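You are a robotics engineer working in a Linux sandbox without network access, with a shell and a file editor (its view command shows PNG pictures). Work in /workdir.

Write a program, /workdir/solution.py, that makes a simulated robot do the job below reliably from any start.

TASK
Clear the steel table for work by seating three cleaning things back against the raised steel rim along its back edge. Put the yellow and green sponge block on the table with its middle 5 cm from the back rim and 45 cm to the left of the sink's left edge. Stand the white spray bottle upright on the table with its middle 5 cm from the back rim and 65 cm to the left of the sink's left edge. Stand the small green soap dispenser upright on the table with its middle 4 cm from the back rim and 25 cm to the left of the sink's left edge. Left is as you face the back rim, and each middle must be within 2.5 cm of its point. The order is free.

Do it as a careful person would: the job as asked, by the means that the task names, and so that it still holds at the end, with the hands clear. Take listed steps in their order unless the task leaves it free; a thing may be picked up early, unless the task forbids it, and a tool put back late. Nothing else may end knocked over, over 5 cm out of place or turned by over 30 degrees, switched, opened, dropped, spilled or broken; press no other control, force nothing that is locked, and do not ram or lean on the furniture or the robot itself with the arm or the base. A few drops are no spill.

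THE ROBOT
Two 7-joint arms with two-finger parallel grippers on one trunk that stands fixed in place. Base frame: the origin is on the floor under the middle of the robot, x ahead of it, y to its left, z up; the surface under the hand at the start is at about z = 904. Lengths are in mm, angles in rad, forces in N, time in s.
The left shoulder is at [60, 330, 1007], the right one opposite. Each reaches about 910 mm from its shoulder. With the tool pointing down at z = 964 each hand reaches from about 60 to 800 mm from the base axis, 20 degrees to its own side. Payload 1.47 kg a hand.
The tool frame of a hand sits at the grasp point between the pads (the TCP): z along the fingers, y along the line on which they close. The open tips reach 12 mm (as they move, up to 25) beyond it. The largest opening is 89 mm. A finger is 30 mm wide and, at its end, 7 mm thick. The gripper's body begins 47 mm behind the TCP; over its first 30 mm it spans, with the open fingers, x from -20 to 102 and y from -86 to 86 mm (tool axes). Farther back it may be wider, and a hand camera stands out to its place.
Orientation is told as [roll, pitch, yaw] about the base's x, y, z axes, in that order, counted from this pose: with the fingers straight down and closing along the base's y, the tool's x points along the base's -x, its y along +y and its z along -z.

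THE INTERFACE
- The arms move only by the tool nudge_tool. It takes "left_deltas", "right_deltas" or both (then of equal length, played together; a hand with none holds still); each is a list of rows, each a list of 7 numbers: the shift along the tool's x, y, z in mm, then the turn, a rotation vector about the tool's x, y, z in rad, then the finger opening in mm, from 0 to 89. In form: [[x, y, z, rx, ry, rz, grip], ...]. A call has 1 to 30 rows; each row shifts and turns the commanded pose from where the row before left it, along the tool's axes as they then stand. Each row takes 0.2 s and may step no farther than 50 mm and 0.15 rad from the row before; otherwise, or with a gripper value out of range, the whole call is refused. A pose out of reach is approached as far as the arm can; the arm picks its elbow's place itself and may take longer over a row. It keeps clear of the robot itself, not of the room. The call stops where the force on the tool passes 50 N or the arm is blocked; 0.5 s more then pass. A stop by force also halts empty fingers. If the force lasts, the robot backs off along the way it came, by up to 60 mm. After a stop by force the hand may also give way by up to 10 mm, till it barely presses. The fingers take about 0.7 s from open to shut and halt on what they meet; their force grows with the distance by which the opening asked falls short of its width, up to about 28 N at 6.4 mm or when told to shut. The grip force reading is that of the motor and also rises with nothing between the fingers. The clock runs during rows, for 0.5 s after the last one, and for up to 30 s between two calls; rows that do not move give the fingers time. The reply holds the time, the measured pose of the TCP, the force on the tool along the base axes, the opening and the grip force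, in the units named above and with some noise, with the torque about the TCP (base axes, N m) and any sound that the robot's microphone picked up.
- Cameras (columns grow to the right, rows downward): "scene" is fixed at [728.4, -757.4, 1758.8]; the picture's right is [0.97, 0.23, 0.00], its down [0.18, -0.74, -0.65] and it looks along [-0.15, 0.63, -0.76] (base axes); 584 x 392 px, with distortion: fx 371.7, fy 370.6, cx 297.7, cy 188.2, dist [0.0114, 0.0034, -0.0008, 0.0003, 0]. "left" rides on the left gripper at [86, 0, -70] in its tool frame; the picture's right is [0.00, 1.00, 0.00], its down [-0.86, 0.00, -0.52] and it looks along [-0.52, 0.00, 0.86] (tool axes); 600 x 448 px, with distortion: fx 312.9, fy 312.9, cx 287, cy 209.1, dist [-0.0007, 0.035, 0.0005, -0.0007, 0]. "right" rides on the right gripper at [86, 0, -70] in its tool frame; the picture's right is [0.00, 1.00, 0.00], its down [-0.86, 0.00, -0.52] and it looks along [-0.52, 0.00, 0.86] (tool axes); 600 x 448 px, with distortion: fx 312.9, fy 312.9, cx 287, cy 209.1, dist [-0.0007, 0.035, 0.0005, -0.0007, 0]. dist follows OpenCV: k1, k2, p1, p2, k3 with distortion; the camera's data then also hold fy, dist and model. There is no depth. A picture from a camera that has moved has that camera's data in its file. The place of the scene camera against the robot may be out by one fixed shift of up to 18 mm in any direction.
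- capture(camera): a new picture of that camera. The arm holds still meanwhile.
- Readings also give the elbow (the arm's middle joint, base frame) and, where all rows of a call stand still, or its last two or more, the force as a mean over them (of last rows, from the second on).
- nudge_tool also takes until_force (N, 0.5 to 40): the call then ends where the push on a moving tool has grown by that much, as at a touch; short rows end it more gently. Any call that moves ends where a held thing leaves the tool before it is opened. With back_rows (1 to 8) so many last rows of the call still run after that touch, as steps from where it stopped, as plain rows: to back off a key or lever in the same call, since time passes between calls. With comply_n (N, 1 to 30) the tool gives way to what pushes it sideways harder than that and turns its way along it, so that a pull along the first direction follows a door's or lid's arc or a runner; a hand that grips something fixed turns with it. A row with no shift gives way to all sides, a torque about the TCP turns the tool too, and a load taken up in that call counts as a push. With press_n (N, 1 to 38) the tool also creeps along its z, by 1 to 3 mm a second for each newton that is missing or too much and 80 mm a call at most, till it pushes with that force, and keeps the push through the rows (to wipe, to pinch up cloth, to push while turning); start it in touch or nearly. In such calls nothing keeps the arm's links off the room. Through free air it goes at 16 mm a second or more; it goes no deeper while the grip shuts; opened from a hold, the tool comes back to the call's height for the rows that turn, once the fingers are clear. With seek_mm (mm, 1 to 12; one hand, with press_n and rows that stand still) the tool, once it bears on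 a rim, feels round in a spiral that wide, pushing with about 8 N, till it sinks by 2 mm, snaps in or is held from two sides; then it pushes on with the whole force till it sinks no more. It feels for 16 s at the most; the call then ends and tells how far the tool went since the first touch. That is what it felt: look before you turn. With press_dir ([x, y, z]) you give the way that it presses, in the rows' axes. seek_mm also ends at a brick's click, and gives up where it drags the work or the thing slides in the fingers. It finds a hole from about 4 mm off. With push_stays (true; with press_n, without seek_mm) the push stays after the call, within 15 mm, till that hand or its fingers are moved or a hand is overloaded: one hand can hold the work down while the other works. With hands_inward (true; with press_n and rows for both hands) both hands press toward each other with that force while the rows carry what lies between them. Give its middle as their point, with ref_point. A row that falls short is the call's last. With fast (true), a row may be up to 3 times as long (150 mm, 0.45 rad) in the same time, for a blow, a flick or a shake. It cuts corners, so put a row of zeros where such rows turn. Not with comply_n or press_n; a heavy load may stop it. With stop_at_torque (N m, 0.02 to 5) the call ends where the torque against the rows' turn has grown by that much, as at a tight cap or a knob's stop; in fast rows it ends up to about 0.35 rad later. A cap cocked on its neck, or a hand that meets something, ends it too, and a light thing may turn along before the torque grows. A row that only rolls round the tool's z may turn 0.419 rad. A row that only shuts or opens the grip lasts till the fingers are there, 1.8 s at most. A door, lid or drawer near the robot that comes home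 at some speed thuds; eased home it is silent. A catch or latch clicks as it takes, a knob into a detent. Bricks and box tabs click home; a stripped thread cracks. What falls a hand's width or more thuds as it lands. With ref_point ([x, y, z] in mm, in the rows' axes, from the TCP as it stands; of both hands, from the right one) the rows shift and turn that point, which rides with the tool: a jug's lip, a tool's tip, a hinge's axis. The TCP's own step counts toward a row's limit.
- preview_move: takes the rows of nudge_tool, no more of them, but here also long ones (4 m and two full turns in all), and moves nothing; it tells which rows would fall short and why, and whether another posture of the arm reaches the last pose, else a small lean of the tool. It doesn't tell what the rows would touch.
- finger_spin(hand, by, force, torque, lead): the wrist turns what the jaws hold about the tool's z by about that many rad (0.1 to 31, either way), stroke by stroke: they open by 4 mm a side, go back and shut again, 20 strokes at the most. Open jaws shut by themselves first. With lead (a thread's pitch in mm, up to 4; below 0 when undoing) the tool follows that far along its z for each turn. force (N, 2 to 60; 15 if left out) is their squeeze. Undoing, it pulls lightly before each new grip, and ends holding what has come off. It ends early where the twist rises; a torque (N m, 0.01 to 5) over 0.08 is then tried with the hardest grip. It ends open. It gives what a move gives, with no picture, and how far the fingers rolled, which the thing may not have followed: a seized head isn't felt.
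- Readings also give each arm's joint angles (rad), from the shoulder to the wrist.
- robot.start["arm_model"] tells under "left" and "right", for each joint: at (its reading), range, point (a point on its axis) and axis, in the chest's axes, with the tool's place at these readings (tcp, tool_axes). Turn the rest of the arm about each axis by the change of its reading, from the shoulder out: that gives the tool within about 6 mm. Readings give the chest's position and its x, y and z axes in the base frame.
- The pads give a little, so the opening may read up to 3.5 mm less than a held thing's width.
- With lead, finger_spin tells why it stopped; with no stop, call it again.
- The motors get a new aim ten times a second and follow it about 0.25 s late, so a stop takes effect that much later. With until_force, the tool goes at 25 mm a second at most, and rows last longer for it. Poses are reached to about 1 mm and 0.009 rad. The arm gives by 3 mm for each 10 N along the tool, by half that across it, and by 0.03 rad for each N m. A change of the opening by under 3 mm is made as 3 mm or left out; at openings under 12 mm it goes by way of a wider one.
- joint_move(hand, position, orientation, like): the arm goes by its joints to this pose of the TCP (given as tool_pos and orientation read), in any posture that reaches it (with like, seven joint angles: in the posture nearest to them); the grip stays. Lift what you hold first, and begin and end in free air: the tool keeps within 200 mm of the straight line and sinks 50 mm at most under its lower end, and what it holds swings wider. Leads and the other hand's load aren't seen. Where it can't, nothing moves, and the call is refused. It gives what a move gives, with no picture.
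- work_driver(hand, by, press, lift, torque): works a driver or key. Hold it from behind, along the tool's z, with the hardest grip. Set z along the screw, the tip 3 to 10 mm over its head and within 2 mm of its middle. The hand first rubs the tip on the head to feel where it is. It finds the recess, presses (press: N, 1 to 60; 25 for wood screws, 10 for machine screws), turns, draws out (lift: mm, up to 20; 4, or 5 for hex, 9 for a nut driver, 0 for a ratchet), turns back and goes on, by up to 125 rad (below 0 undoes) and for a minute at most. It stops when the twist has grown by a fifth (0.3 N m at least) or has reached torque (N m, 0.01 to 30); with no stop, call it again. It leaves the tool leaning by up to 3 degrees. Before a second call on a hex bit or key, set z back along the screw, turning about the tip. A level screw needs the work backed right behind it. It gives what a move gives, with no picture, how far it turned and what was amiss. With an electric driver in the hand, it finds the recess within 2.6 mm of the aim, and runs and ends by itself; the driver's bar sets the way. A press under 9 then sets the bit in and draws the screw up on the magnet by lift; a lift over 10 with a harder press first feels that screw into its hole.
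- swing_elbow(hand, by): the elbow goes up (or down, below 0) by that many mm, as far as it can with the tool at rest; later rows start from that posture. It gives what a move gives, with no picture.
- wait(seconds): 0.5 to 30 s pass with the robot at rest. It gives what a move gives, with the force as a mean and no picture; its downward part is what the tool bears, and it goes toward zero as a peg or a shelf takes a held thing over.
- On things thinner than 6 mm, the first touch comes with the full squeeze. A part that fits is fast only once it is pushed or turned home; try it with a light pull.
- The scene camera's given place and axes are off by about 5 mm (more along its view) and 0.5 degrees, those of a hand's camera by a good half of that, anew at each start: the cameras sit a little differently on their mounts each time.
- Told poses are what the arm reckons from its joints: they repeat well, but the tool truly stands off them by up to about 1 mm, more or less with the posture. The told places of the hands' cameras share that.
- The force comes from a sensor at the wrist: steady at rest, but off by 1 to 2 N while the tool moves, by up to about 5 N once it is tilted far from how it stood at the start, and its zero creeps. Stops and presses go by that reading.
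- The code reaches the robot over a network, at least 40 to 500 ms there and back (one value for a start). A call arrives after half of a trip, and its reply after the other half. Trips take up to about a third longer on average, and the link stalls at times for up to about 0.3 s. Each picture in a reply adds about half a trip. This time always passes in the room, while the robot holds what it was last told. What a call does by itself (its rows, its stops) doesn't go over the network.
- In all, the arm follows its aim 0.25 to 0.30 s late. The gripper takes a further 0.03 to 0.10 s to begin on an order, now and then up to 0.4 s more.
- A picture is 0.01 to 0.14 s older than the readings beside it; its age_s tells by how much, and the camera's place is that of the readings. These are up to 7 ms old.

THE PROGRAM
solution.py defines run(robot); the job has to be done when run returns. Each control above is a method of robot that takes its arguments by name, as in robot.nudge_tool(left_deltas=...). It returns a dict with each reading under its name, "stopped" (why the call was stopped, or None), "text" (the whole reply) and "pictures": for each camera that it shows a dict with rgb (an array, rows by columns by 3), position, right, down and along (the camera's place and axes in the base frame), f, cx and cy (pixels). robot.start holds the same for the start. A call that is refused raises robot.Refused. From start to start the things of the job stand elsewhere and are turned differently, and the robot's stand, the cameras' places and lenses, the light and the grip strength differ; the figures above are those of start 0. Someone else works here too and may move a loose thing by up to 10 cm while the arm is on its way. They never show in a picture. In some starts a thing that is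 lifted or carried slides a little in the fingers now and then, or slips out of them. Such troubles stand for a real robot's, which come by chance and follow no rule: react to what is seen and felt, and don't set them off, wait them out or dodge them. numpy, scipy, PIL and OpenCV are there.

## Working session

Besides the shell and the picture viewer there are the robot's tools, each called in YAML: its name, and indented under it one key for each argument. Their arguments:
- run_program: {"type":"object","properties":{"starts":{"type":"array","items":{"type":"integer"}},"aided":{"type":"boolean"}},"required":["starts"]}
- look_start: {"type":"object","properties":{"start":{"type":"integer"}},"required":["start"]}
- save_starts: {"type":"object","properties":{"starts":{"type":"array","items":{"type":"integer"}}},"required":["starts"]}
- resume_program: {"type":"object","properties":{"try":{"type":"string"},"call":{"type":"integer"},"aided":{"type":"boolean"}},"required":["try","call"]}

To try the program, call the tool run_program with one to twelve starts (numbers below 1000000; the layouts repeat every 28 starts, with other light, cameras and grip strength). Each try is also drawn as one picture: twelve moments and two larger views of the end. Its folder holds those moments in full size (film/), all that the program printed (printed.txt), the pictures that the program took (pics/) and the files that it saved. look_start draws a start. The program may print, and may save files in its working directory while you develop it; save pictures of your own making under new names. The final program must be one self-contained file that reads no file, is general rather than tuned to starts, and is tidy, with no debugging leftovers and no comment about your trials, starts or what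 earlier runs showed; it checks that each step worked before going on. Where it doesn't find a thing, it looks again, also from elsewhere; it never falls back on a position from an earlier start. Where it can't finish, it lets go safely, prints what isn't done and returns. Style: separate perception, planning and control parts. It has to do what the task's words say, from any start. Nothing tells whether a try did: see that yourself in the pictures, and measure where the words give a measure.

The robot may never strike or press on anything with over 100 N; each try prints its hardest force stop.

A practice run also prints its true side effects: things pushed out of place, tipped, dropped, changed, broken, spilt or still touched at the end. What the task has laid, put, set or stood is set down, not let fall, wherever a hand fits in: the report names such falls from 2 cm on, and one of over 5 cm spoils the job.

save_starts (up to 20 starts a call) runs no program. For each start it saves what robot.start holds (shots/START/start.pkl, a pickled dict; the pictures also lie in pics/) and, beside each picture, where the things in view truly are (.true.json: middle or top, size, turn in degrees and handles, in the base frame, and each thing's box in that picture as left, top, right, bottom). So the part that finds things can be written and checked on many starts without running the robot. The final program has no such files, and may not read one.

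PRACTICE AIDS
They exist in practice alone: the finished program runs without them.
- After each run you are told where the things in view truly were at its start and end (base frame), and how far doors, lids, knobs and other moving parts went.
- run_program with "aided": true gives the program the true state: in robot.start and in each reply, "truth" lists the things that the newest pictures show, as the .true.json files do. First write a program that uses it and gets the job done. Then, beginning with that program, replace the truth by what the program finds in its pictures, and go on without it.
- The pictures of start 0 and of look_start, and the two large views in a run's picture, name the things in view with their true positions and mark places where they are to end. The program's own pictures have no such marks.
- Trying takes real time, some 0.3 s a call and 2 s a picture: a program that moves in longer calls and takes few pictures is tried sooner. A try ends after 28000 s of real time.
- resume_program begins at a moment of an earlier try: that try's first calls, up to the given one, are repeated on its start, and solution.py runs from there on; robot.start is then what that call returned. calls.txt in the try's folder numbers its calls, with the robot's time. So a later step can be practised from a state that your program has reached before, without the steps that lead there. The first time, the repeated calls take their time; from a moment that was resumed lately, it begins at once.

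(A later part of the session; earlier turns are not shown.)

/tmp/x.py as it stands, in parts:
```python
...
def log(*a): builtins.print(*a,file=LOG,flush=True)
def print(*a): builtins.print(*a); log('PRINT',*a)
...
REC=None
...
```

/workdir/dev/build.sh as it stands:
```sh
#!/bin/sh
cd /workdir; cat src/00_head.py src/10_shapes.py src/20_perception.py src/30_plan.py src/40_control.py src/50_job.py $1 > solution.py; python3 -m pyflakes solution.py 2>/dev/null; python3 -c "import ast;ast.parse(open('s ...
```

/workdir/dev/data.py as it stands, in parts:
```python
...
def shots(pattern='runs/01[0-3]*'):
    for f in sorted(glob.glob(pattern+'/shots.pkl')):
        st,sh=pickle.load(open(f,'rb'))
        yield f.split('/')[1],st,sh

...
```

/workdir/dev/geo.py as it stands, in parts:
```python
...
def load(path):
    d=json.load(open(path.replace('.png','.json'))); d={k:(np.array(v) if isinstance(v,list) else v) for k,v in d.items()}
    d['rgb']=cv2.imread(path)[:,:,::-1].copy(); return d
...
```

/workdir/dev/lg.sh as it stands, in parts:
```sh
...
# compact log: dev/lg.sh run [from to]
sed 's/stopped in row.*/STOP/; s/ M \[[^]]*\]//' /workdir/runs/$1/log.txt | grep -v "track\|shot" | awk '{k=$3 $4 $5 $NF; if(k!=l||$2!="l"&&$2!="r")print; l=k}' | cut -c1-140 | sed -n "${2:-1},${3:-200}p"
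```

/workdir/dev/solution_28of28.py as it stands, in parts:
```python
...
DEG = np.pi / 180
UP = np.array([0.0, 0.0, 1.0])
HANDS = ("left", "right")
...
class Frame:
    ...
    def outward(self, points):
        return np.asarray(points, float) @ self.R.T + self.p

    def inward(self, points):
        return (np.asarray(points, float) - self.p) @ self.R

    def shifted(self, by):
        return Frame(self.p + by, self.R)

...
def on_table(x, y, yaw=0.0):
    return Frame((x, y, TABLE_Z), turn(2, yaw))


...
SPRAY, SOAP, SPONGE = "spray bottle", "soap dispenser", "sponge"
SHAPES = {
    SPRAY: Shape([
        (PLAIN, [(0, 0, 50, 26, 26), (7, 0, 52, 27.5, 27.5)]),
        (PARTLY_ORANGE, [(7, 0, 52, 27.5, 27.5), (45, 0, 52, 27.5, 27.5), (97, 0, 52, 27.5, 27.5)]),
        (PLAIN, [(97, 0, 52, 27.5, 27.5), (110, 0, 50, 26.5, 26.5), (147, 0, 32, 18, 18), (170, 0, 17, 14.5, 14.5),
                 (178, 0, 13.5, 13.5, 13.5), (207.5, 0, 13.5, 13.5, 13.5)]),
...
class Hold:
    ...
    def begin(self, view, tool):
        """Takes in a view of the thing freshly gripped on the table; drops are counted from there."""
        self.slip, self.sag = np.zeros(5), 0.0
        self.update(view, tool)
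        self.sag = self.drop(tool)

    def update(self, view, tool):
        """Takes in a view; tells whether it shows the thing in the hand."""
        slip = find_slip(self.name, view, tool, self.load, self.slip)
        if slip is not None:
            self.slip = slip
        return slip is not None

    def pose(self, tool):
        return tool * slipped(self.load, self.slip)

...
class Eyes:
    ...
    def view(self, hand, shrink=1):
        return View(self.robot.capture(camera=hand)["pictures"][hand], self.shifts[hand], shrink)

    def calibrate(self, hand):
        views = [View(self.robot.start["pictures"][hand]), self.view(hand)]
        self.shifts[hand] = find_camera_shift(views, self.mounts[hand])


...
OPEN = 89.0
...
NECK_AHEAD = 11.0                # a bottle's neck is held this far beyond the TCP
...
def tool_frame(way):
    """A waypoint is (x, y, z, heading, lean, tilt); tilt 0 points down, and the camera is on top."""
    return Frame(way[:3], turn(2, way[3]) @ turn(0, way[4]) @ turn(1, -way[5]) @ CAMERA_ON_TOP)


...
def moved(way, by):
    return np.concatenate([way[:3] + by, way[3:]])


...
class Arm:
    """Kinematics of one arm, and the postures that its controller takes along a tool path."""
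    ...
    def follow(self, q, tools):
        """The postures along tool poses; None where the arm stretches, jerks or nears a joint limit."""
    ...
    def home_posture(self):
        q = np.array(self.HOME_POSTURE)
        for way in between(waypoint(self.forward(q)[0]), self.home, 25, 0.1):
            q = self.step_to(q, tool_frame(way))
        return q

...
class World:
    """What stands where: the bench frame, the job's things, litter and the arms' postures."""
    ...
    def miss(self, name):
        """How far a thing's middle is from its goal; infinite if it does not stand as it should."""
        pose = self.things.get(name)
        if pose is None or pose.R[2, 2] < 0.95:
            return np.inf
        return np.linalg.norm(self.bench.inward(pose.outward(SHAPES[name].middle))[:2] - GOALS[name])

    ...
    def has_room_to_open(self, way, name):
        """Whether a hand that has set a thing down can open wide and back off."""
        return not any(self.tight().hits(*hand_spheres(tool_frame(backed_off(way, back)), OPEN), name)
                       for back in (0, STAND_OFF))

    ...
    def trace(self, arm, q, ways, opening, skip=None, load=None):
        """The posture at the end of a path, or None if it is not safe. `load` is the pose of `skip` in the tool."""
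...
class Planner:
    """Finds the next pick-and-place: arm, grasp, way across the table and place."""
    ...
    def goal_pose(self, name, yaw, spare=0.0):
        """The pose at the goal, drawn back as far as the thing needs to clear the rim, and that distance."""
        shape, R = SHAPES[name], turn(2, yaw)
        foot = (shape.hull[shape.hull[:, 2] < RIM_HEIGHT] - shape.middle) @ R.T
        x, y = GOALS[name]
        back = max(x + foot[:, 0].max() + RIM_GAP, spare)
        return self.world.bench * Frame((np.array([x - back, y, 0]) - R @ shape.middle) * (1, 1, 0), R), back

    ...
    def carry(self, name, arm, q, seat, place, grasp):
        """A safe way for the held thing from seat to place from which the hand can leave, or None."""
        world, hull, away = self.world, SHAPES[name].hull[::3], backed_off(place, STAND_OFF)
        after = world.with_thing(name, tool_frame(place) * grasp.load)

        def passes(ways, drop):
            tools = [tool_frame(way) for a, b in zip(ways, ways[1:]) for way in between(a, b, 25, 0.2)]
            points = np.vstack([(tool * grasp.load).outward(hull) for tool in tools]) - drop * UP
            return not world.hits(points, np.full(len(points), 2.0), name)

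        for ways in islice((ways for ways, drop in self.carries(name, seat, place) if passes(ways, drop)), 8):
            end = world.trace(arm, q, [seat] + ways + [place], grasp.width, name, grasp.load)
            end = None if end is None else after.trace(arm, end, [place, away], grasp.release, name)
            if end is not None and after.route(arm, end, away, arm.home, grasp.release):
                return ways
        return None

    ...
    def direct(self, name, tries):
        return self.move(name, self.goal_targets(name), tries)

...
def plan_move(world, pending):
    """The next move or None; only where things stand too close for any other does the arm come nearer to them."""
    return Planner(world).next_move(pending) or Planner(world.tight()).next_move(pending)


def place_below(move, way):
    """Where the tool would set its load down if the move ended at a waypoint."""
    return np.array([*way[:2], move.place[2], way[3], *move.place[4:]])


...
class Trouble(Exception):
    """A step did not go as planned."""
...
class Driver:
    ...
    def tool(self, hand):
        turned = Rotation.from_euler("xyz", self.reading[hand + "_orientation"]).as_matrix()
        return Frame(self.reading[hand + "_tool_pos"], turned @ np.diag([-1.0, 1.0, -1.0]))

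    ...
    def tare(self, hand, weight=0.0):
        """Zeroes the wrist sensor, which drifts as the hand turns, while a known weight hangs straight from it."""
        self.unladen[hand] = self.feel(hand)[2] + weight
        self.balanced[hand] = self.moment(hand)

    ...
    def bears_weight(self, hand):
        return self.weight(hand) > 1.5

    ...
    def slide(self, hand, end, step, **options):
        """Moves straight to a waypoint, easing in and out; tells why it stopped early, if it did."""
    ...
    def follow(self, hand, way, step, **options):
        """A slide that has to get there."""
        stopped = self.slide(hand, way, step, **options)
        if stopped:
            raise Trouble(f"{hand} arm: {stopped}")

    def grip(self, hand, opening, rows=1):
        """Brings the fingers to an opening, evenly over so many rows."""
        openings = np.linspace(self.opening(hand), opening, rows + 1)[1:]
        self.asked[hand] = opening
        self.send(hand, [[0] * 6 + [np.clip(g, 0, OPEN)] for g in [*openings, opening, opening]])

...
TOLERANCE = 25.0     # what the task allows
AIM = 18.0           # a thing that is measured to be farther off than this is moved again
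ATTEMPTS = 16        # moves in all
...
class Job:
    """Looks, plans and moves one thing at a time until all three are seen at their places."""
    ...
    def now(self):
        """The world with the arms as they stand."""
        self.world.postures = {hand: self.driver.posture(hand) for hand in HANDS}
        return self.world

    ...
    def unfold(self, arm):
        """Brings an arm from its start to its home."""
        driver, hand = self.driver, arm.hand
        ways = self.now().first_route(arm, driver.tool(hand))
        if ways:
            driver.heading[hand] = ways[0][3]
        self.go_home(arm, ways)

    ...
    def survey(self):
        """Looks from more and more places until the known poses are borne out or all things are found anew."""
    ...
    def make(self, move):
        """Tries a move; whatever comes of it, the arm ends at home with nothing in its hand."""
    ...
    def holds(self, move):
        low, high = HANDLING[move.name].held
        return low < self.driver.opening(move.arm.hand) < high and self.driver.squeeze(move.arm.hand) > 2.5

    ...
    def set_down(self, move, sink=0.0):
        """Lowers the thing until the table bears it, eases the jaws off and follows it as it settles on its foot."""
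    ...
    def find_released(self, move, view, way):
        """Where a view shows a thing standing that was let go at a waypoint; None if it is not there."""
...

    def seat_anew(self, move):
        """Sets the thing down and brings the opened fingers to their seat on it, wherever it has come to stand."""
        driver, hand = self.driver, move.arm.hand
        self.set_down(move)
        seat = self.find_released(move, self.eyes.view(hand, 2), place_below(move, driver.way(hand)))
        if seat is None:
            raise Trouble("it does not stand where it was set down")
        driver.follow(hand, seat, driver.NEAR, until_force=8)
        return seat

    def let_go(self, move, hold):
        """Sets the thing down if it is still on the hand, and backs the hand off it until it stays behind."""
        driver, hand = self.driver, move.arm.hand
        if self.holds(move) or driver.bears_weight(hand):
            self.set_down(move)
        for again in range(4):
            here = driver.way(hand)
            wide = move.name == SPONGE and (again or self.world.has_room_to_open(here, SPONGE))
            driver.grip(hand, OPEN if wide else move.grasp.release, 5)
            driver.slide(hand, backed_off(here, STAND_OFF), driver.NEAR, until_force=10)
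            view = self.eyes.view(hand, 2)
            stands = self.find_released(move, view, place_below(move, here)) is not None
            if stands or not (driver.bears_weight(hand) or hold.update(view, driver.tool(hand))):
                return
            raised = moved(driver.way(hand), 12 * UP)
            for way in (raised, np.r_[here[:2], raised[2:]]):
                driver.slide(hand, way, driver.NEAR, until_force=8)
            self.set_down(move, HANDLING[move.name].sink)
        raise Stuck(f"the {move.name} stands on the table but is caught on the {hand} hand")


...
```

View /workdir/v/s122_fit2.png

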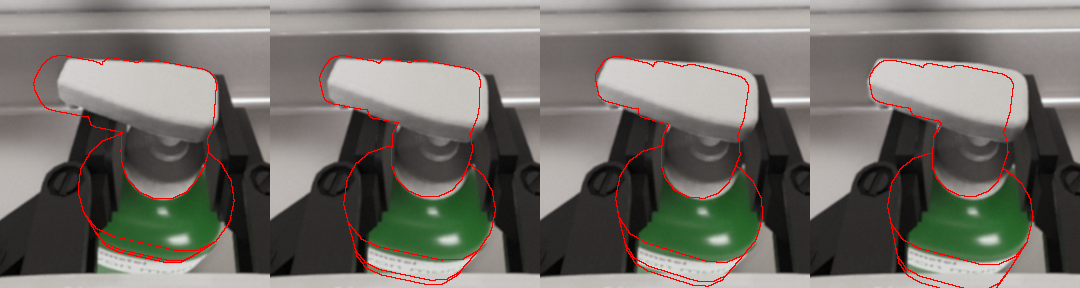

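```bash
cd /workdir; cat > dev/askew.py <<'E'


# harness: the soap only, gripped high and askew, moved between the table and its goal
VARIANTS=[(13,6,-6),(13,6,6),(13,9,-9),(13,9,0),(12,4,-12),(13,12,5)]
VAR=[None]
_lift=Job.lift
def lift(self,move,hold,seat):
    if VAR[0] is None: return _lift(self,move,hold,seat)
    up,lean,swing=VAR[0]; VAR[0]=None; d,h=self.driver,move.arm.hand
    side=np.sign((tool_frame(seat).R[:,1])@self.world.things[SOAP].R[:,0])   # which finger lies under the nozzle
    t=tool_frame(seat); neck=t.outward(NECK_AHEAD*UP)
    w=seat+np.array([0,0,0,0,side*lean*DEG,swing*DEG]); w[:3]=neck+(up-0.35*lean)*UP-NECK_AHEAD*tool_frame(w).R[:,2]
    d.grip(h,44,2); d.slide(h,w,3); d.tare(h); d.grip(h,0,3)
    d.slide(h,moved(w,20*UP),d.NEAR); d.slide(h,moved(seat,26*UP),d.NEAR)
    hold.begin(self.eyes.view(h,2),d.tool(h))
    log('ASKEW',(up,lean,swing),d.tool(h).inward(REC.truth[SOAP]['centre']),REC.truth[SOAP].get('tilt'))
Job.lift=lift
def jrun(self):
    for arm in self.world.arms.values(): self.unfold(arm); self.eyes.calibrate(arm.hand)
    self.survey()
    for v in VARIANTS:
        if SOAP not in self.world.things: print('lost'); return
        move=Planner(self.now()).direct(SOAP,40)
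        if move is None: print('no move'); return
        VAR[0]=v; n=len(SD); self.make(move); self.survey(); t=REC.truth[SOAP]
        print(v,move.arm.hand,np.degrees(move.place[3:]).round(),'set-downs',len(SD)-n,'off',(np.array(t['centre'])-move.target.outward(SHAPES[SOAP].middle))[:2].round(),'tilt',t.get('tilt'))
Job.run=jrun; Job.report=lambda self:None
SD=[]; _sd2=Job.set_down
def sd2(self,*a): SD.append(1); return _sd2(self,*a)
Job.set_down=sd2
E
cat dev/rec.py dev/askew.py > /tmp/x.py; dev/build.sh /tmp/x.py
```

```text
1681 solution.py
```

run_program:
  starts: [10,4,24]
  aided: true

```text
start 10: the program ran to its end; ended at 300 s after 165 calls; force stops 0; side effects: none; picture: runs/038_start10/film.png
truly, at the start (base frame, mm): sponge middle [478.0, -80.0, 920.0]; steel table top top [590.0, -70.0, 904.0], turned -90.0 degrees; spray bottle middle [404.0, 165.0, 1039.0], turned -90.0 degrees; soap dispenser middle [835.0, -356.0, 972.0], turned -90.0 degrees; spray bottle trigger middle [404.0, 202.0, 1129.0], turned to -0.0 degrees (shut 0.0, open 20.0)
truly, at the end (base frame, mm): sponge middle [478.0, -80.0, 920.0]; steel table top top [590.0, -70.0, 904.0], turned -90.0 degrees; spray bottle middle [404.0, 165.0, 1039.0], turned -90.0 degrees; soap dispenser middle [902.0, -270.0, 972.0], turned -87.0 degrees
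truly, parts that move: spray bottle trigger turns from 0 (shut) to 20 (open) degrees: -0 at the start, -0 to -0 on the way, -0 at the end; soap dispenser pump slides from 0 (shut) to 13 (open) mm: -0 at the start, -0 to -0 on the way, -0 at the end; tap spout turns from 0 (shut) to 140 (open) degrees: 0 at the start, 0 to 0 on the way, 0 at the end
(13, 6, -6) right [-0.  0. 70.] set-downs 1 off [ 4. 18.] tilt 0
(13, 6, 6) right [-0.  0. 70.] set-downs 2 off [-18.  42.] tilt 0
(13, 9, -9) right [-0.  0. 70.] set-downs 1 off [12. 18.] tilt 0
no move

start 4: the program ran to its end; ended at 315 s after 157 calls; force stops 0; side effects: hand soap is still touched; hand soap pump is still touched; picture: runs/038_start4/film.png
truly, at the start (base frame, mm): sponge middle [542.0, 3.0, 920.0]; steel table top top [540.0, -20.0, 904.0], turned -90.0 degrees; spray bottle middle [722.0, 152.0, 1039.0], turned -90.0 degrees; soap dispenser middle [627.0, -228.0, 972.0], turned -90.0 degrees; soap dispenser pump middle [627.0, -218.0, 1062.0], slid to -0.0 (shut 0.0, open 13.0); red jar lid middle [621.0, 300.0, 907.0], turned -90.0 degrees
truly, at the end (base frame, mm): sponge middle [542.0, 3.0, 920.0]; steel table top top [540.0, -20.0, 904.0], turned -90.0 degrees; spray bottle middle [722.0, 152.0, 1039.0], turned -90.0 degrees; soap dispenser middle [797.0, -211.0, 978.0], turned -83.0 degrees; soap dispenser pump middle [807.0, -222.0, 1067.0], slid to -0.0 (shut 0.0, open 13.0); spray bottle trigger middle [722.0, 188.0, 1129.0], turned to -0.0 degrees (shut 0.0, open 20.0)
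truly, parts that move: soap dispenser pump slides from 0 (shut) to 13 (open) mm: -0 at the start, -0 to 0.8 on the way, -0 at the end; spray bottle trigger turns from 0 (shut) to 20 (open) degrees: -0 at the start, -0 to -0 on the way, -0 at the end; tap spout turns from 0 (shut) to 140 (open) degrees: 0 at the start, 0 to 0 on the way, 0 at the end
(13, 6, -6) right [40.  0. 70.] set-downs 1 off [ 5. 15.] tilt 0
Giving up: the soap dispenser stands on the table but is caught on the right hand.

start 24: the program ran to its end; ended at 665 s after 366 calls; force stops 0; side effects: hand soap is still touched; hand soap pump is still touched; picture: runs/038_start24/film.png
truly, at the start (base frame, mm): sponge middle [442.0, -296.0, 920.0]; steel table top top [490.0, -70.0, 904.0], turned -90.0 degrees; spray bottle middle [618.0, -37.0, 1039.0], turned -90.0 degrees; soap dispenser middle [703.0, -259.0, 972.0], turned -90.0 degrees; spray bottle trigger middle [618.0, 0.0, 1129.0], turned to -0.0 degrees (shut 0.0, open 20.0); red jar lid middle [446.0, 250.0, 907.0], turned -90.0 degrees; soap dispenser pump middle [703.0, -249.0, 1062.0], slid to -0.0 (shut 0.0, open 13.0)
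truly, at the end (base frame, mm): sponge middle [442.0, -296.0, 920.0]; steel table top top [490.0, -70.0, 904.0], turned -90.0 degrees; spray bottle middle [618.0, -37.0, 1039.0], turned -90.0 degrees; soap dispenser middle [751.0, -252.0, 977.0], turned -93.0 degrees; soap dispenser pump middle [760.0, -258.0, 1067.0], slid to -0.0 (shut 0.0, open 13.0); spray bottle trigger middle [618.0, 0.0, 1129.0], turned to -0.0 degrees (shut 0.0, open 20.0)
truly, parts that move: spray bottle trigger turns from 0 (shut) to 20 (open) degrees: -0 at the start, -0 to -0 on the way, -0 at the end; soap dispenser pump slides from 0 (shut) to 13 (open) mm: -0 at the start, -0 to 0.2 on the way, -0 at the end
(13, 6, -6) right [-10.   0.  70.] set-downs 1 off [ 3. 16.] tilt 0
(13, 6, 6) right [-10.   0.  70.] set-downs 2 off [0. 2.] tilt 0
(13, 9, -9) right [-10.   0.  70.] set-downs 1 off [ 6. 15.] tilt 0
(13, 9, 0) right [-10.   0.  70.] set-downs 3 off [ 2. 42.] tilt 0
(12, 4, -12) right [-10.   0.  70.] set-downs 1 off [ 6. 14.] tilt 0
Giving up: the soap dispenser stands on the table but is caught on the right hand.
```

```bash
cd /workdir; f=runs/038_start4/log.txt; n=$(grep -n ASKEW $f | sed -n 2p | cut -d: -f1); sed -n "$((n-1)),$((n+62))p" $f | grep -v "shot" | sed 's/ M \[[^]]*\]//; s/stopped in row.*/STOP/' | cut -c1-140; python3 - <<'E'
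import pickle,cv2,numpy as np
st,sh=pickle.load(open('/workdir/runs/038_start4/shots.pkl','rb'))
ims=[cv2.resize(np.asarray(s['pic']['rgb'])[100:,80:500,::-1],None,fx=.62,fy=.62) for s in sh[-5:]]
cv2.imwrite('/workdir/v/stuck.png',np.hstack(ims))
E
```

```text
        slip [-5.3 -0.2 -0.8  3.8  0. ] true rel [-66.5  -6.5  27.2] 10
ASKEW (13, 6, 6) [-66.5  -6.5  27.2] 10
        slip [-5.3 -0.2 -0.8  3.8  0. ] true rel [-66.5  -6.5  27.2] 10
    176.0 r [834.2, -225.9, 1061.0] F [-0.3, 0.1, -2.9] g 31.3 26.9 ([838.0, -220.0, 989.0], -90.0, 10)
    179.2 r [784.2, -240.4, 1061.0] F [0.1, 0.0, -2.8] g 31.3 27.2 ([788.0, -234.0, 989.0], -89.0, 10)
        slip [-5.3 -0.2  0.   3.8  0. ] true rel [-66.9  -6.8  26.9] 10
    181.2 r [784.0, -240.2, 1060.6] F [-0.2, 0.3, -2.8] g 31.3 27.6 ([788.0, -234.0, 988.0], -89.0, 10)
    183.9 r [828.7, -240.4, 1060.9] F [-0.1, 0.3, -3.0] g 31.3 26.7 ([832.0, -234.0, 988.0], -89.0, 10)
        slip [-5.3 -0.2 -0.8  4.5  0. ] true rel [-67.7  -7.1  27. ] 10
    185.9 r [828.8, -240.4, 1061.1] F [-0.2, 0.2, -2.9] g 31.3 26.9 ([832.0, -234.0, 989.0], -89.0, 10)
SET_DOWN
    187.1 r [828.8, -240.4, 1061.1] F [-0.3, 0.2, -2.9] g 31.3 27.4 ([832.0, -234.0, 989.0], -89.0, 10)
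    190.8 r [828.8, -240.6, 1048.9] F [0.2, 0.4, -0.5] g 31.3 27.0 ([832.0, -234.0, 976.0], -89.0, 10) STOP
    192.5 r [828.9, -240.6, 1048.5] F [-0.3, 0.1, -2.7] g 39.3 0.1 ([833.0, -231.0, 976.0], -90.0, 9)
    194.9 r [828.3, -240.7, 1034.5] F [-0.2, 1.2, 0.7] g 39.3 0.1 ([827.0, -230.0, 976.0], -90.0, 7)
    196.6 r [828.4, -240.5, 1035.0] F [-0.1, 0.8, -0.2] g 55.6 0.6 ([826.0, -224.0, 974.0], -90.0, 3)
   give_way [0.2 0.6 2.7]
    197.8 r [828.3, -240.5, 1035.0] F [-0.2, 0.8, 0.0] g 55.6 0.4 ([826.0, -224.0, 974.0], -90.0, 3)
    199.9 r [828.3, -240.5, 1034.9] F [-0.1, 0.8, 0.0] g 55.6 0.8 ([826.0, -225.0, 974.0], -90.0, 3)
    204.3 r [750.7, -226.7, 1063.5] F [-0.3, 0.2, -2.9] g 55.6 0.2 ([745.0, -206.0, 996.0], -95.0, 8)
        track soa [ 4.9 -4.5] -172
    205.8 r [750.9, -226.7, 1063.4] F [-0.2, 0.2, -3.0] g 55.6 0.0 ([745.0, -206.0, 996.0], -95.0, 8)
    207.0 r [750.5, -226.9, 1076.1] F [-0.4, 0.2, -2.7] g 55.6 0.1 ([745.0, -206.0, 1008.0], -95.0, 8)
    211.2 r [827.4, -240.3, 1075.4] F [-0.4, 0.2, -2.7] g 55.6 0.1 ([822.0, -219.0, 1008.0], -96.0, 8)
SET_DOWN
    212.3 r [827.3, -240.4, 1075.5] F [-0.3, 0.3, -2.8] g 55.6 0.1 ([822.0, -219.0, 1008.0], -96.0, 8)
    217.7 r [827.7, -240.7, 1049.9] F [-0.3, 0.0, -2.9] g 55.6 0.1 ([822.0, -220.0, 982.0], -96.0, 8)
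    220.8 r [827.7, -239.8, 1038.0] F [-0.2, 0.7, -0.4] g 55.6 0.3 ([819.0, -219.0, 976.0], -96.0, 7) STOP
    222.5 r [827.5, -239.5, 1039.0] F [-0.3, 0.7, -0.2] g 55.6 0.4 ([819.0, -219.0, 976.0], -96.0, 7)
    224.6 r [827.0, -240.5, 1028.3] F [0.0, 1.1, 0.5] g 55.6 0.2 ([818.0, -219.0, 976.0], -96.0, 7)
    226.3 r [827.1, -240.5, 1028.5] F [-0.2, 0.7, -0.5] g 55.6 0.8 ([818.0, -219.0, 976.0], -96.0, 7)
   give_way [0.1 0.4 2.3]
    227.6 r [827.1, -240.5, 1028.5] F [-0.2, 0.7, -0.4] g 55.6 0.2 ([818.0, -219.0, 976.0], -96.0, 7)
    229.7 r [827.1, -240.5, 1028.5] F [-0.1, 0.7, -0.4] g 55.6 0.4 ([818.0, -219.0, 976.0], -96.0, 7)
    234.0 r [748.6, -226.7, 1056.9] F [-0.2, 0.3, -2.5] g 55.6 0.0 ([743.0, -202.0, 988.0], -79.0, 13)
        track soa [ 7.2 -2. ] 166
    235.6 r [748.7, -226.6, 1057.2] F [-0.2, 0.2, -2.7] g 55.6 0.1 ([743.0, -202.0, 988.0], -79.0, 13)
    236.8 r [749.2, -226.4, 1068.9] F [-0.2, 0.2, -3.0] g 55.6 0.0 ([743.0, -202.0, 1000.0], -79.0, 13)
    240.9 r [826.2, -240.5, 1069.2] F [-0.6, 0.4, -2.7] g 55.6 0.0 ([820.0, -216.0, 1000.0], -79.0, 13)
SET_DOWN
    242.1 r [826.4, -240.8, 1069.0] F [-0.3, 0.3, -2.7] g 55.6 0.0 ([821.0, -216.0, 1000.0], -79.0, 13)
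    246.8 r [825.8, -240.3, 1046.9] F [-0.3, 0.3, -1.9] g 55.6 0.0 ([820.0, -216.0, 978.0], -80.0, 13)
    248.7 r [826.9, -240.4, 1041.9] F [-0.2, 0.6, -0.4] g 55.6 0.0 ([816.0, -215.0, 977.0], -79.0, 11) STOP
    250.4 r [827.0, -240.5, 1042.1] F [-0.1, 0.3, -1.6] g 55.6 0.0 ([816.0, -215.0, 977.0], -79.0, 11)
    252.7 r [826.1, -240.3, 1029.6] F [-0.2, 0.9, 0.5] g 55.6 0.0 ([813.0, -215.0, 977.0], -79.0, 11)
    254.4 r [826.1, -240.4, 1029.7] F [-0.2, 0.7, -0.3] g 55.6 0.0 ([813.0, -215.0, 977.0], -79.0, 11)
   give_way [0.1 0.4 2.4]
    255.6 r [826.2, -240.4, 1029.8] F [-0.3, 0.7, -0.2] g 55.6 0.3 ([813.0, -215.0, 977.0], -79.0, 11)
    257.7 r [826.2, -240.4, 1029.8] F [-0.3, 0.6, -0.2] g 55.6 0.6 ([813.0, -215.0, 977.0], -79.0, 11)
    262.1 r [747.5, -227.5, 1058.2] F [-0.2, 0.1, -2.8] g 55.6 0.1 ([725.0, -198.0, 993.0], -75.0, 17)
        track soa None
    263.8 r [747.6, -227.5, 1058.1] F [-0.3, 0.3, -2.7] g 55.6 0.0 ([725.0, -198.0, 992.0], -75.0, 17)
    264.9 r [748.2, -227.4, 1070.5] F [-0.4, 0.2, -2.8] g 55.6 0.0 ([726.0, -198.0, 1005.0], -75.0, 17)
    269.1 r [825.3, -240.2, 1069.8] F [-0.5, 0.2, -2.8] g 55.6 0.1 ([805.0, -210.0, 1004.0], -76.0, 17)
SET_DOWN
    270.2 r [825.5, -240.3, 1070.1] F [-0.5, 0.3, -2.7] g 55.6 0.0 ([806.0, -211.0, 1004.0], -76.0, 16)
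    274.9 r [825.6, -240.0, 1047.3] F [-0.4, 0.3, -2.5] g 55.6 0.1 ([804.0, -208.0, 982.0], -77.0, 18)
    277.8 r [825.3, -239.6, 1039.4] F [-0.4, 0.8, 0.7] g 55.6 0.2 ([801.0, -210.0, 978.0], -76.0, 16) STOP
```

View /workdir/v/stuck.png

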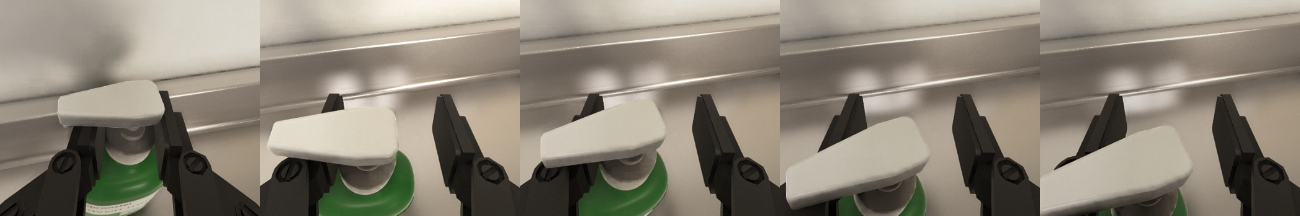

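```bash
cd /workdir; cat > dev/rimplan.py <<'E'
import sys,runpy,pickle,time,glob,numpy as np
S=runpy.run_path(sys.argv[1]); globals().update({k:v for k,v in S.items() if not k.startswith('__')})
rng=np.random.default_rng(1); bad=0; n=0
for d in sorted(glob.glob('/workdir/runs/029*')):
    st,sh=pickle.load(open(d+'/shots.pkl','rb')); T=sh[-1]['truth']['steel table top']['top']
    for name in SHAPES:
      for k in range(2):
        w=World({h:Arm(h,st) for h in HANDS}); w.postures={h:a.home_posture() for h,a in w.arms.items()}
        w.bench=on_table(T[0]+340,T[1]-470); P=Planner(w)
        w.things={m:P.goal_pose(m,0 if m==SPONGE else np.pi/2)[0] for m in SHAPES}
        p=w.things[name]; pose=on_table(p.p[0],p.p[1]+rng.choice([-1,1])*rng.uniform(20,60),p.yaw+rng.uniform(-.3,.3))
        foot=w.bench.inward(pose.outward(SHAPES[name].hull[SHAPES[name].hull[:,2]<100]))[:,0].max(); g=rng.uniform(-2,5)
        w.things[name]=pose.shifted((-foot-g,0,0)); t=time.time(); m=plan_move(w,[name]); n+=1; bad+=m is None
        if m is None or time.time()-t>8: print(d[-7:],T[:2],name,'gap %.0f miss %.0f'%(g,w.miss(name)),m is not None,'%.0fs'%(time.time()-t),flush=True)
print('no move',bad,'of',n)
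E
python3 - <<'E'
def rep(p,a,b):
    s=open(p).read(); assert s.count(a)==1,(p,a); open(p,'w').write(s.replace(a,b))
rep('src/30_plan.py','''            end = world.trace(arm, q, [seat] + ways + [place], grasp.width, name, grasp.load)
''','''            end = world.trace(arm, q, [seat, ways[0]], grasp.width, name)       # straight up, the load meets nothing
            end = None if end is None else world.trace(arm, end, ways + [place], grasp.width, name, grasp.load)
''')
J='src/50_job.py'
rep(J,'AIM = 18.0 ','AIM = 16.0 ')
rep(J,'''    def seat_anew(self, move):
        """Sets the thing down and brings the opened fingers to their seat on it, wherever it has come to stand."""
        driver, hand = self.driver, move.arm.hand
        self.set_down(move)
        seat = self.find_released(move, self.eyes.view(hand, 2), place_below(move, driver.way(hand)))
        if seat is None:
            raise Trouble("it does not stand where it was set down")
        driver.follow(hand, seat, driver.NEAR, until_force=8)
        return seat
''','''    def centre(self, move):
        """Brings the opened fingers evenly round a thing on the table, so that it leans on neither of them.

        Gives the waypoint at which they are so, or None if the thing is not seen standing between them.
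        """
        driver, hand = self.driver, move.arm.hand
        for _ in range(4):
            here = driver.way(hand)
            way = self.find_released(move, self.eyes.view(hand, 2), here)
            if way is None or np.linalg.norm(way[:2] - here[:2]) < 5:
                break
            driver.slide(hand, way, 2 * driver.CREEP, until_force=8)
        return way

    def seat_anew(self, move):
        """Sets the thing down and brings the opened fingers to their seat on it, wherever it has come to stand."""
        self.set_down(move)
        way = self.centre(move)
        if way is None:
            raise Trouble("it does not stand where it was set down")
        seat = place_below(move, way)
        self.driver.follow(move.arm.hand, seat, self.driver.NEAR, until_force=8)
        return seat
''')
rep(J,'''        if self.holds(move) or driver.bears_weight(hand):
            self.set_down(move)
        for again in range(4):
            here = driver.way(hand)
            wide = move.name == SPONGE and (again or self.world.has_room_to_open(here, SPONGE))
            driver.grip(hand, OPEN if wide else move.grasp.release, 5)
            driver.slide''','''        if self.holds(move) or driver.bears_weight(hand):
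            self.set_down(move)
        for again in range(4):
            wide = move.name == SPONGE and (again or self.world.has_room_to_open(driver.way(hand), SPONGE))
            driver.grip(hand, OPEN if wide else move.grasp.release, 5)
            if move.name == SOAP:       # it is too light for the wrist to feel it leaning on a finger
                self.centre(move)
            here = driver.way(hand)
            driver.slide''')
E
dev/build.sh; cp solution.py /tmp/new.py; export OMP_NUM_THREADS=1; (timeout 560 python3 dev/rimplan.py dev/solution_28of28.py > /tmp/old.txt &) ; timeout 560 python3 dev/rimplan.py /tmp/new.py > /tmp/new.txt; echo OLD; cat /tmp/old.txt; echo NEW; cat /tmp/new.txt
```

```text
1578 solution.py
OLD
NEW
no move 0 of 36
```

```bash
cd /workdir; sleep 45; cat /tmp/old.txt; pkill -f rimplan; cat dev/rec.py dev/askew.py > /tmp/x.py; dev/build.sh /tmp/x.py
```

```text
start71 [590.0, -20.0] spray bottle gap 5 miss 60 False 7s
start71 [590.0, -20.0] spray bottle gap 4 miss 37 False 8s
start71 [590.0, -20.0] soap dispenser gap 3 miss 43 False 13s
start71 [590.0, -20.0] soap dispenser gap 4 miss 43 False 11s
start71 [590.0, -20.0] sponge gap 1 miss 38 False 6s
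start71 [590.0, -20.0] sponge gap 3 miss 28 False 6s
1698 solution.py
```

run_program:
  starts: [10,4,24,21]
  aided: true

```text
start 10: the program ran to its end; ended at 481 s after 289 calls; force stops 0; side effects: none; picture: runs/039_start10/film.png
truly, at the start (base frame, mm): sponge middle [478.0, -80.0, 920.0]; steel table top top [590.0, -70.0, 904.0], turned -90.0 degrees; spray bottle middle [404.0, 165.0, 1039.0], turned -90.0 degrees; soap dispenser middle [835.0, -356.0, 972.0], turned -90.0 degrees; spray bottle trigger middle [404.0, 202.0, 1129.0], turned to -0.0 degrees (shut 0.0, open 20.0)
truly, at the end (base frame, mm): sponge middle [478.0, -80.0, 920.0]; steel table top top [590.0, -70.0, 904.0], turned -90.0 degrees; spray bottle middle [404.0, 165.0, 1039.0], turned -90.0 degrees; soap dispenser middle [878.0, -280.0, 972.0], turned -85.0 degrees
truly, parts that move: spray bottle trigger turns from 0 (shut) to 20 (open) degrees: -0 at the start, -0 to -0 on the way, -0 at the end; soap dispenser pump slides from 0 (shut) to 13 (open) mm: -0 at the start, -0 to 1.5 on the way, -0 at the end; tap spout turns from 0 (shut) to 140 (open) degrees: 0 at the start, 0 to 0 on the way, 0 at the end; tap lever turns from 0 (shut) to 42 (open) degrees: 0 at the start, 0 to 0 on the way, 0 at the end
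(13, 6, -6) right [30.  0. 70.] set-downs 1 off [ 7. 16.] tilt 0
(13, 6, 6) right [-0.  0. 70.] set-downs 1 off [-13.  16.] tilt 0
(13, 9, -9) right [-0.  0. 70.] set-downs 1 off [ 4. 14.] tilt 0
(13, 9, 0) right [10.  0. 70.] set-downs 1 off [-3. 16.] tilt 0
(12, 4, -12) right [-0.  0. 70.] set-downs 1 off [11. 18.] tilt 0
(13, 12, 5) right [10.  0. 70.] set-downs 1 off [-12.   8.] tilt 0

start 4: the program ran to its end; ended at 533 s after 303 calls; force stops 0; side effects: none; picture: runs/039_start4/film.png
truly, at the start (base frame, mm): sponge middle [542.0, 3.0, 920.0]; steel table top top [540.0, -20.0, 904.0], turned -90.0 degrees; spray bottle middle [722.0, 152.0, 1039.0], turned -90.0 degrees; soap dispenser middle [627.0, -228.0, 972.0], turned -90.0 degrees; soap dispenser pump middle [627.0, -218.0, 1062.0], slid to -0.0 (shut 0.0, open 13.0); red jar lid middle [621.0, 300.0, 907.0], turned -90.0 degrees
truly, at the end (base frame, mm): sponge middle [542.0, 3.0, 920.0]; steel table top top [540.0, -20.0, 904.0], turned -90.0 degrees; spray bottle middle [722.0, 152.0, 1039.0], turned -90.0 degrees; soap dispenser middle [829.0, -223.0, 972.0], turned -91.0 degrees; spray bottle trigger middle [722.0, 188.0, 1129.0], turned to -0.0 degrees (shut 0.0, open 20.0)
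truly, parts that move: soap dispenser pump slides from 0 (shut) to 13 (open) mm: -0 at the start, -0 to 0.9 on the way, -0 at the end; spray bottle trigger turns from 0 (shut) to 20 (open) degrees: -0 at the start, -0 to -0 on the way, -0 at the end; tap spout turns from 0 (shut) to 140 (open) degrees: 0 at the start, 0 to 0 on the way, 0 at the end
(13, 6, -6) right [40.  0. 70.] set-downs 1 off [6. 9.] tilt 0
(13, 6, 6) right [-10.   0.  70.] set-downs 1 off [-14.  20.] tilt 0
(13, 9, -9) right [-10.   0.  70.] set-downs 1 off [11. 14.] tilt 0
(13, 9, 0) right [-10.   0.  70.] set-downs 1 off [-4. 18.] tilt 0
(12, 4, -12) right [-10.   0.  70.] set-downs 1 off [14. 13.] tilt 0
(13, 12, 5) right [-10.   0.  70.] set-downs 1 off [-10.  19.] tilt 0

start 24: the program ran to its end; ended at 486 s after 294 calls; force stops 0; side effects: none; picture: runs/039_start24/film.png
truly, at the start (base frame, mm): sponge middle [442.0, -296.0, 920.0]; steel table top top [490.0, -70.0, 904.0], turned -90.0 degrees; spray bottle middle [618.0, -37.0, 1039.0], turned -90.0 degrees; soap dispenser middle [703.0, -259.0, 972.0], turned -90.0 degrees; spray bottle trigger middle [618.0, 0.0, 1129.0], turned to -0.0 degrees (shut 0.0, open 20.0); red jar lid middle [446.0, 250.0, 907.0], turned -90.0 degrees; soap dispenser pump middle [703.0, -249.0, 1062.0], slid to -0.0 (shut 0.0, open 13.0)
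truly, at the end (base frame, mm): sponge middle [442.0, -296.0, 920.0]; steel table top top [490.0, -70.0, 904.0], turned -90.0 degrees; spray bottle middle [618.0, -37.0, 1039.0], turned -90.0 degrees; soap dispenser middle [783.0, -271.0, 972.0], turned -94.0 degrees
truly, parts that move: spray bottle trigger turns from 0 (shut) to 20 (open) degrees: -0 at the start, -0 to -0 on the way, -0 at the end; soap dispenser pump slides from 0 (shut) to 13 (open) mm: -0 at the start, -0 to 1.8 on the way, -0 at the end
(13, 6, -6) right [-10.   0.  70.] set-downs 1 off [-1. 18.] tilt 0
(13, 6, 6) right [-10.   0.  70.] set-downs 1 off [-13.  22.] tilt 0
(13, 9, -9) right [-10.   0.  70.] set-downs 1 off [-2. 21.] tilt 0
(13, 9, 0) right [-10.   0.  70.] set-downs 1 off [-3. 18.] tilt 0
(12, 4, -12) right [-10.   0.  70.] set-downs 1 off [11. 14.] tilt 0
(13, 12, 5) right [-10.   0.  70.] set-downs 1 off [-9. 17.] tilt 0

start 21: the program ran to its end; ended at 530 s after 323 calls; force stops 0; side effects: none; picture: runs/039_start21/film.png
truly, at the start (base frame, mm): sponge middle [601.0, -54.0, 920.0]; steel table top top [490.0, -70.0, 904.0], turned -90.0 degrees; spray bottle middle [576.0, 369.0, 1039.0], turned -90.0 degrees; soap dispenser middle [367.0, -80.0, 972.0], turned -90.0 degrees; soap dispenser pump middle [367.0, -70.0, 1062.0], slid to -0.0 (shut 0.0, open 13.0); spray bottle trigger middle [576.0, 405.0, 1129.0], turned to -0.0 degrees (shut 0.0, open 20.0); red jar lid middle [398.0, 421.0, 907.0], turned -90.0 degrees
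truly, at the end (base frame, mm): sponge middle [601.0, -54.0, 920.0]; steel table top top [490.0, -70.0, 904.0], turned -90.0 degrees; spray bottle middle [576.0, 369.0, 1039.0], turned -90.0 degrees; soap dispenser middle [776.0, -261.0, 972.0], turned -114.0 degrees; spray bottle trigger middle [576.0, 405.0, 1129.0], turned to -0.0 degrees (shut 0.0, open 20.0)
truly, parts that move: soap dispenser pump slides from 0 (shut) to 13 (open) mm: -0 at the start, -0 to 0.1 on the way, -0 at the end; spray bottle trigger turns from 0 (shut) to 20 (open) degrees: -0 at the start, -0 to -0 on the way, -0 at the end
(13, 6, -6) right [60.  0. 70.] set-downs 1 off [8. 1.] tilt 0
(13, 6, 6) right [ 0.  0. 70.] set-downs 1 off [-12.  11.] tilt 0
(13, 9, -9) right [-10.   0.  70.] set-downs 1 off [12.  8.] tilt 0
(13, 9, 0) right [-10.   0.  70.] set-downs 2 off [-1. -3.] tilt 0
(12, 4, -12) right [-10.   0.  70.] set-downs 1 off [12.  2.] tilt 0
(13, 12, 5) right [-10.   0.  70.] set-downs 1 off [-15.  24.] tilt 0
```

```bash
cd /workdir; f=runs/039_start21/log.txt; n=$(grep -n ASKEW $f | sed -n 4p | cut -d: -f1); sed -n "$((n+8)),$((n+52))p" $f | grep -v "shot" | sed 's/ M \[[^]]*\]//; s/stopped in row.*/STOP/' | cut -c1-130; python3 - <<'E'
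import pickle
st,sh=pickle.load(open('/workdir/runs/039_start24/shots.pkl','rb'))
print(sh[-3]['truth']['soap dispenser pump'])
E
grep -h "STOP\|stopped" runs/039_start24/log.txt runs/039_start10/log.txt| sed 's/ M \[[^]]*\]//; s/stopped in row.*/STOP/' | cut -c1-130
```

```text
    331.8 r [780.8, -282.7, 1060.4] F [-1.2, 1.4, -1.6] g 31.3 26.1 ([792.0, -280.0, 989.0], -92.0, 7)
        slip [-10.3   7.7  -3.    6.8  -3. ] true rel [-63.6  -4.2  34.2] 7
SET_DOWN
    333.4 r [780.8, -283.1, 1060.9] F [-1.4, 1.4, -1.7] g 31.3 26.2 ([792.0, -280.0, 990.0], -92.0, 7)
    337.3 r [780.6, -282.9, 1046.7] F [-1.0, 1.2, 1.2] g 31.3 26.2 ([792.0, -280.0, 976.0], -92.0, 7) STOP
    339.0 r [780.7, -283.1, 1046.2] F [-1.6, 1.1, -1.6] g 39.6 0.1 ([791.0, -277.0, 975.0], -91.0, 6)
    341.0 r [781.3, -282.5, 1035.4] F [-2.0, 1.9, 0.9] g 39.6 0.1 ([788.0, -276.0, 975.0], -91.0, 5)
    342.9 r [781.3, -282.4, 1035.0] F [-1.6, 1.5, 0.4] g 55.9 0.2 ([788.0, -271.0, 973.0], -91.0, 2)
   give_way [-0.2  0.1  2.1]
    343.9 r [781.3, -282.4, 1035.0] F [-1.7, 1.7, 0.6] g 55.9 0.1 ([788.0, -271.0, 973.0], -91.0, 2)
        track soa [-0.7  0.4] 1
    346.7 r [777.9, -268.1, 1035.9] F [-1.3, 1.2, 0.9] g 55.9 0.0 ([789.0, -269.0, 972.0], -91.0, 0)
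        track soa [-0.5  1.5] -2
    347.8 r [778.8, -265.4, 1034.7] F [-1.4, 1.6, 0.9] g 55.9 0.1 ([789.0, -269.0, 972.0], -91.0, 0)
SEAT_ANEW cpu 0 bench [1. 5.] 0.0 | spr [1.5 0.8] 0 miss 326 | soa [-0.5  1.5] -2 miss 18 | spo [1.2 5.2] 0 miss 182 litter [[397.
    348.9 r [778.8, -265.5, 1034.8] F [-1.1, 1.6, 0.9] g 55.9 0.1 ([789.0, -269.0, 972.0], -91.0, 0)
    351.1 r [778.8, -265.6, 1034.8] F [-1.2, 1.2, 0.5] g 30.4 27.8 ([789.0, -269.0, 973.0], -91.0, 0)
        slip [ 0.   0.  -0.8  0.   0. ] true rel [-54.5   2.   30.9] 0
    353.4 r [778.8, -265.1, 1060.0] F [-1.2, 1.2, -2.0] g 30.4 28.1 ([789.0, -269.0, 998.0], -91.0, 1)
        slip [-1.   0.   0.8  0.8 -1.5] true rel [-54.7   1.9  31.2] 1
    355.0 r [778.8, -264.9, 1059.8] F [-1.2, 1.3, -2.2] g 30.4 28.1 ([789.0, -269.0, 997.0], -91.0, 1)
    356.4 r [780.6, -283.0, 1060.9] F [-1.4, 1.9, -2.2] g 30.4 28.0 ([790.0, -287.0, 999.0], -91.0, 1)
        slip [ 0.   0.   0.8  0.8 -1.5] true rel [-54.4   2.   31.4] 1
    358.0 r [780.8, -282.9, 1061.1] F [-1.6, 1.9, -1.9] g 30.4 27.7 ([791.0, -287.0, 999.0], -91.0, 1)
SET_DOWN
    359.1 r [780.8, -282.9, 1061.0] F [-1.4, 1.9, -1.9] g 30.4 27.4 ([791.0, -287.0, 999.0], -91.0, 1)
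    363.2 r [780.6, -283.4, 1042.8] F [-1.4, 1.1, -2.1] g 30.4 27.9 ([791.0, -288.0, 981.0], -91.0, 1)
    365.6 r [780.5, -282.9, 1035.1] F [-1.4, 1.0, 0.7] g 30.4 27.9 ([791.0, -287.0, 973.0], -91.0, 1) STOP
    367.3 r [780.5, -282.8, 1035.1] F [-1.4, 1.5, 0.6] g 39.3 0.1 ([790.0, -288.0, 972.0], -91.0, 0)
    368.9 r [780.5, -282.8, 1035.1] F [-1.1, 1.4, 0.8] g 56.4 0.0 ([790.0, -288.0, 972.0], -91.0, 0)
   give_way [ 0.3 -0.5  2.7]
    370.0 r [780.5, -282.8, 1035.1] F [-1.1, 1.4, 0.6] g 56.4 0.1 ([790.0, -288.0, 972.0], -91.0, 0)
    372.1 r [780.5, -282.8, 1035.1] F [-1.2, 1.1, 0.5] g 56.4 0.1 ([790.0, -288.0, 972.0], -91.0, 0)
        track soa [0.2 2.1] -1
    376.5 r [702.6, -269.0, 1064.1] F [-1.5, 1.6, 0.9] g 56.4 0.0 ([790.0, -288.0, 972.0], -91.0, 0)
        track soa [-0.6  3. ] 0
LET_GO cpu 0 bench [1. 5.] 0.0 | spr [1.5 0.8] 0 miss 326 | soa [-0.6  3. ] 0 miss 2 | spo [1.2 5.2] 0 miss 182 litter [[397.0, 42
{'name': 'soap dispenser pump', 'centre': [784.0, -261.0, 1062.0], 'handles': [[783.0, -271.0, 1069.0]], 'moves': 'slides', 'axis': [0.0, 0.0, -1.0], 'now': -0.0, 'shut_open': [0.0, 13.0]}
    101.8 r [782.2, -286.1, 1046.1] F [-0.4, 0.1, 0.3] g 31.7 27.0 ([793.0, -280.0, 976.0], -93.0, 8) STOP
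    172.6 r [781.8, -285.9, 1048.5] F [0.1, 0.3, -0.4] g 31.4 27.3 ([785.0, -279.0, 977.0], -89.0, 10) STOP
    244.6 r [782.2, -285.2, 1047.7] F [0.2, 0.3, -0.2] g 31.7 27.7 ([793.0, -279.0, 976.0], -97.0, 8) STOP
    316.3 r [782.1, -285.8, 1047.1] F [0.4, 0.1, -0.1] g 31.7 26.6 ([792.0, -280.0, 976.0], -92.0, 8) STOP
    387.7 r [782.5, -286.1, 1045.5] F [0.3, 0.0, 0.3] g 31.7 26.5 ([799.0, -282.0, 976.0], -94.0, 7) STOP
    459.3 r [781.0, -286.2, 1045.7] F [-0.1, -0.3, -0.1] g 31.7 27.2 ([786.0, -279.0, 977.0], -91.0, 10) STOP
    98.2 r [882.1, -293.3, 1048.4] F [1.6, -1.3, -1.8] g 30.7 25.6 ([895.0, -281.0, 976.0], -91.0, 7) STOP
    166.8 r [880.2, -288.4, 1048.2] F [0.7, -0.7, -2.8] g 31.4 26.1 ([883.0, -283.0, 976.0], -89.0, 8) STOP
    246.2 r [880.1, -288.1, 1047.8] F [1.1, -0.3, -3.1] g 31.4 26.7 ([894.0, -282.0, 975.0], -96.0, 6) STOP
    314.4 r [880.1, -289.9, 1047.3] F [1.0, -0.7, -2.5] g 31.7 26.4 ([889.0, -281.0, 976.0], -89.0, 8) STOP
    384.7 r [880.7, -287.8, 1050.4] F [1.3, -0.4, -2.8] g 31.4 25.9 ([901.0, -280.0, 976.0], -96.0, 8) STOP
    455.8 r [880.3, -290.2, 1047.0] F [1.3, -0.6, -3.1] g 30.7 23.3 ([885.0, -285.0, 975.0], -85.0, 7) STOP
```

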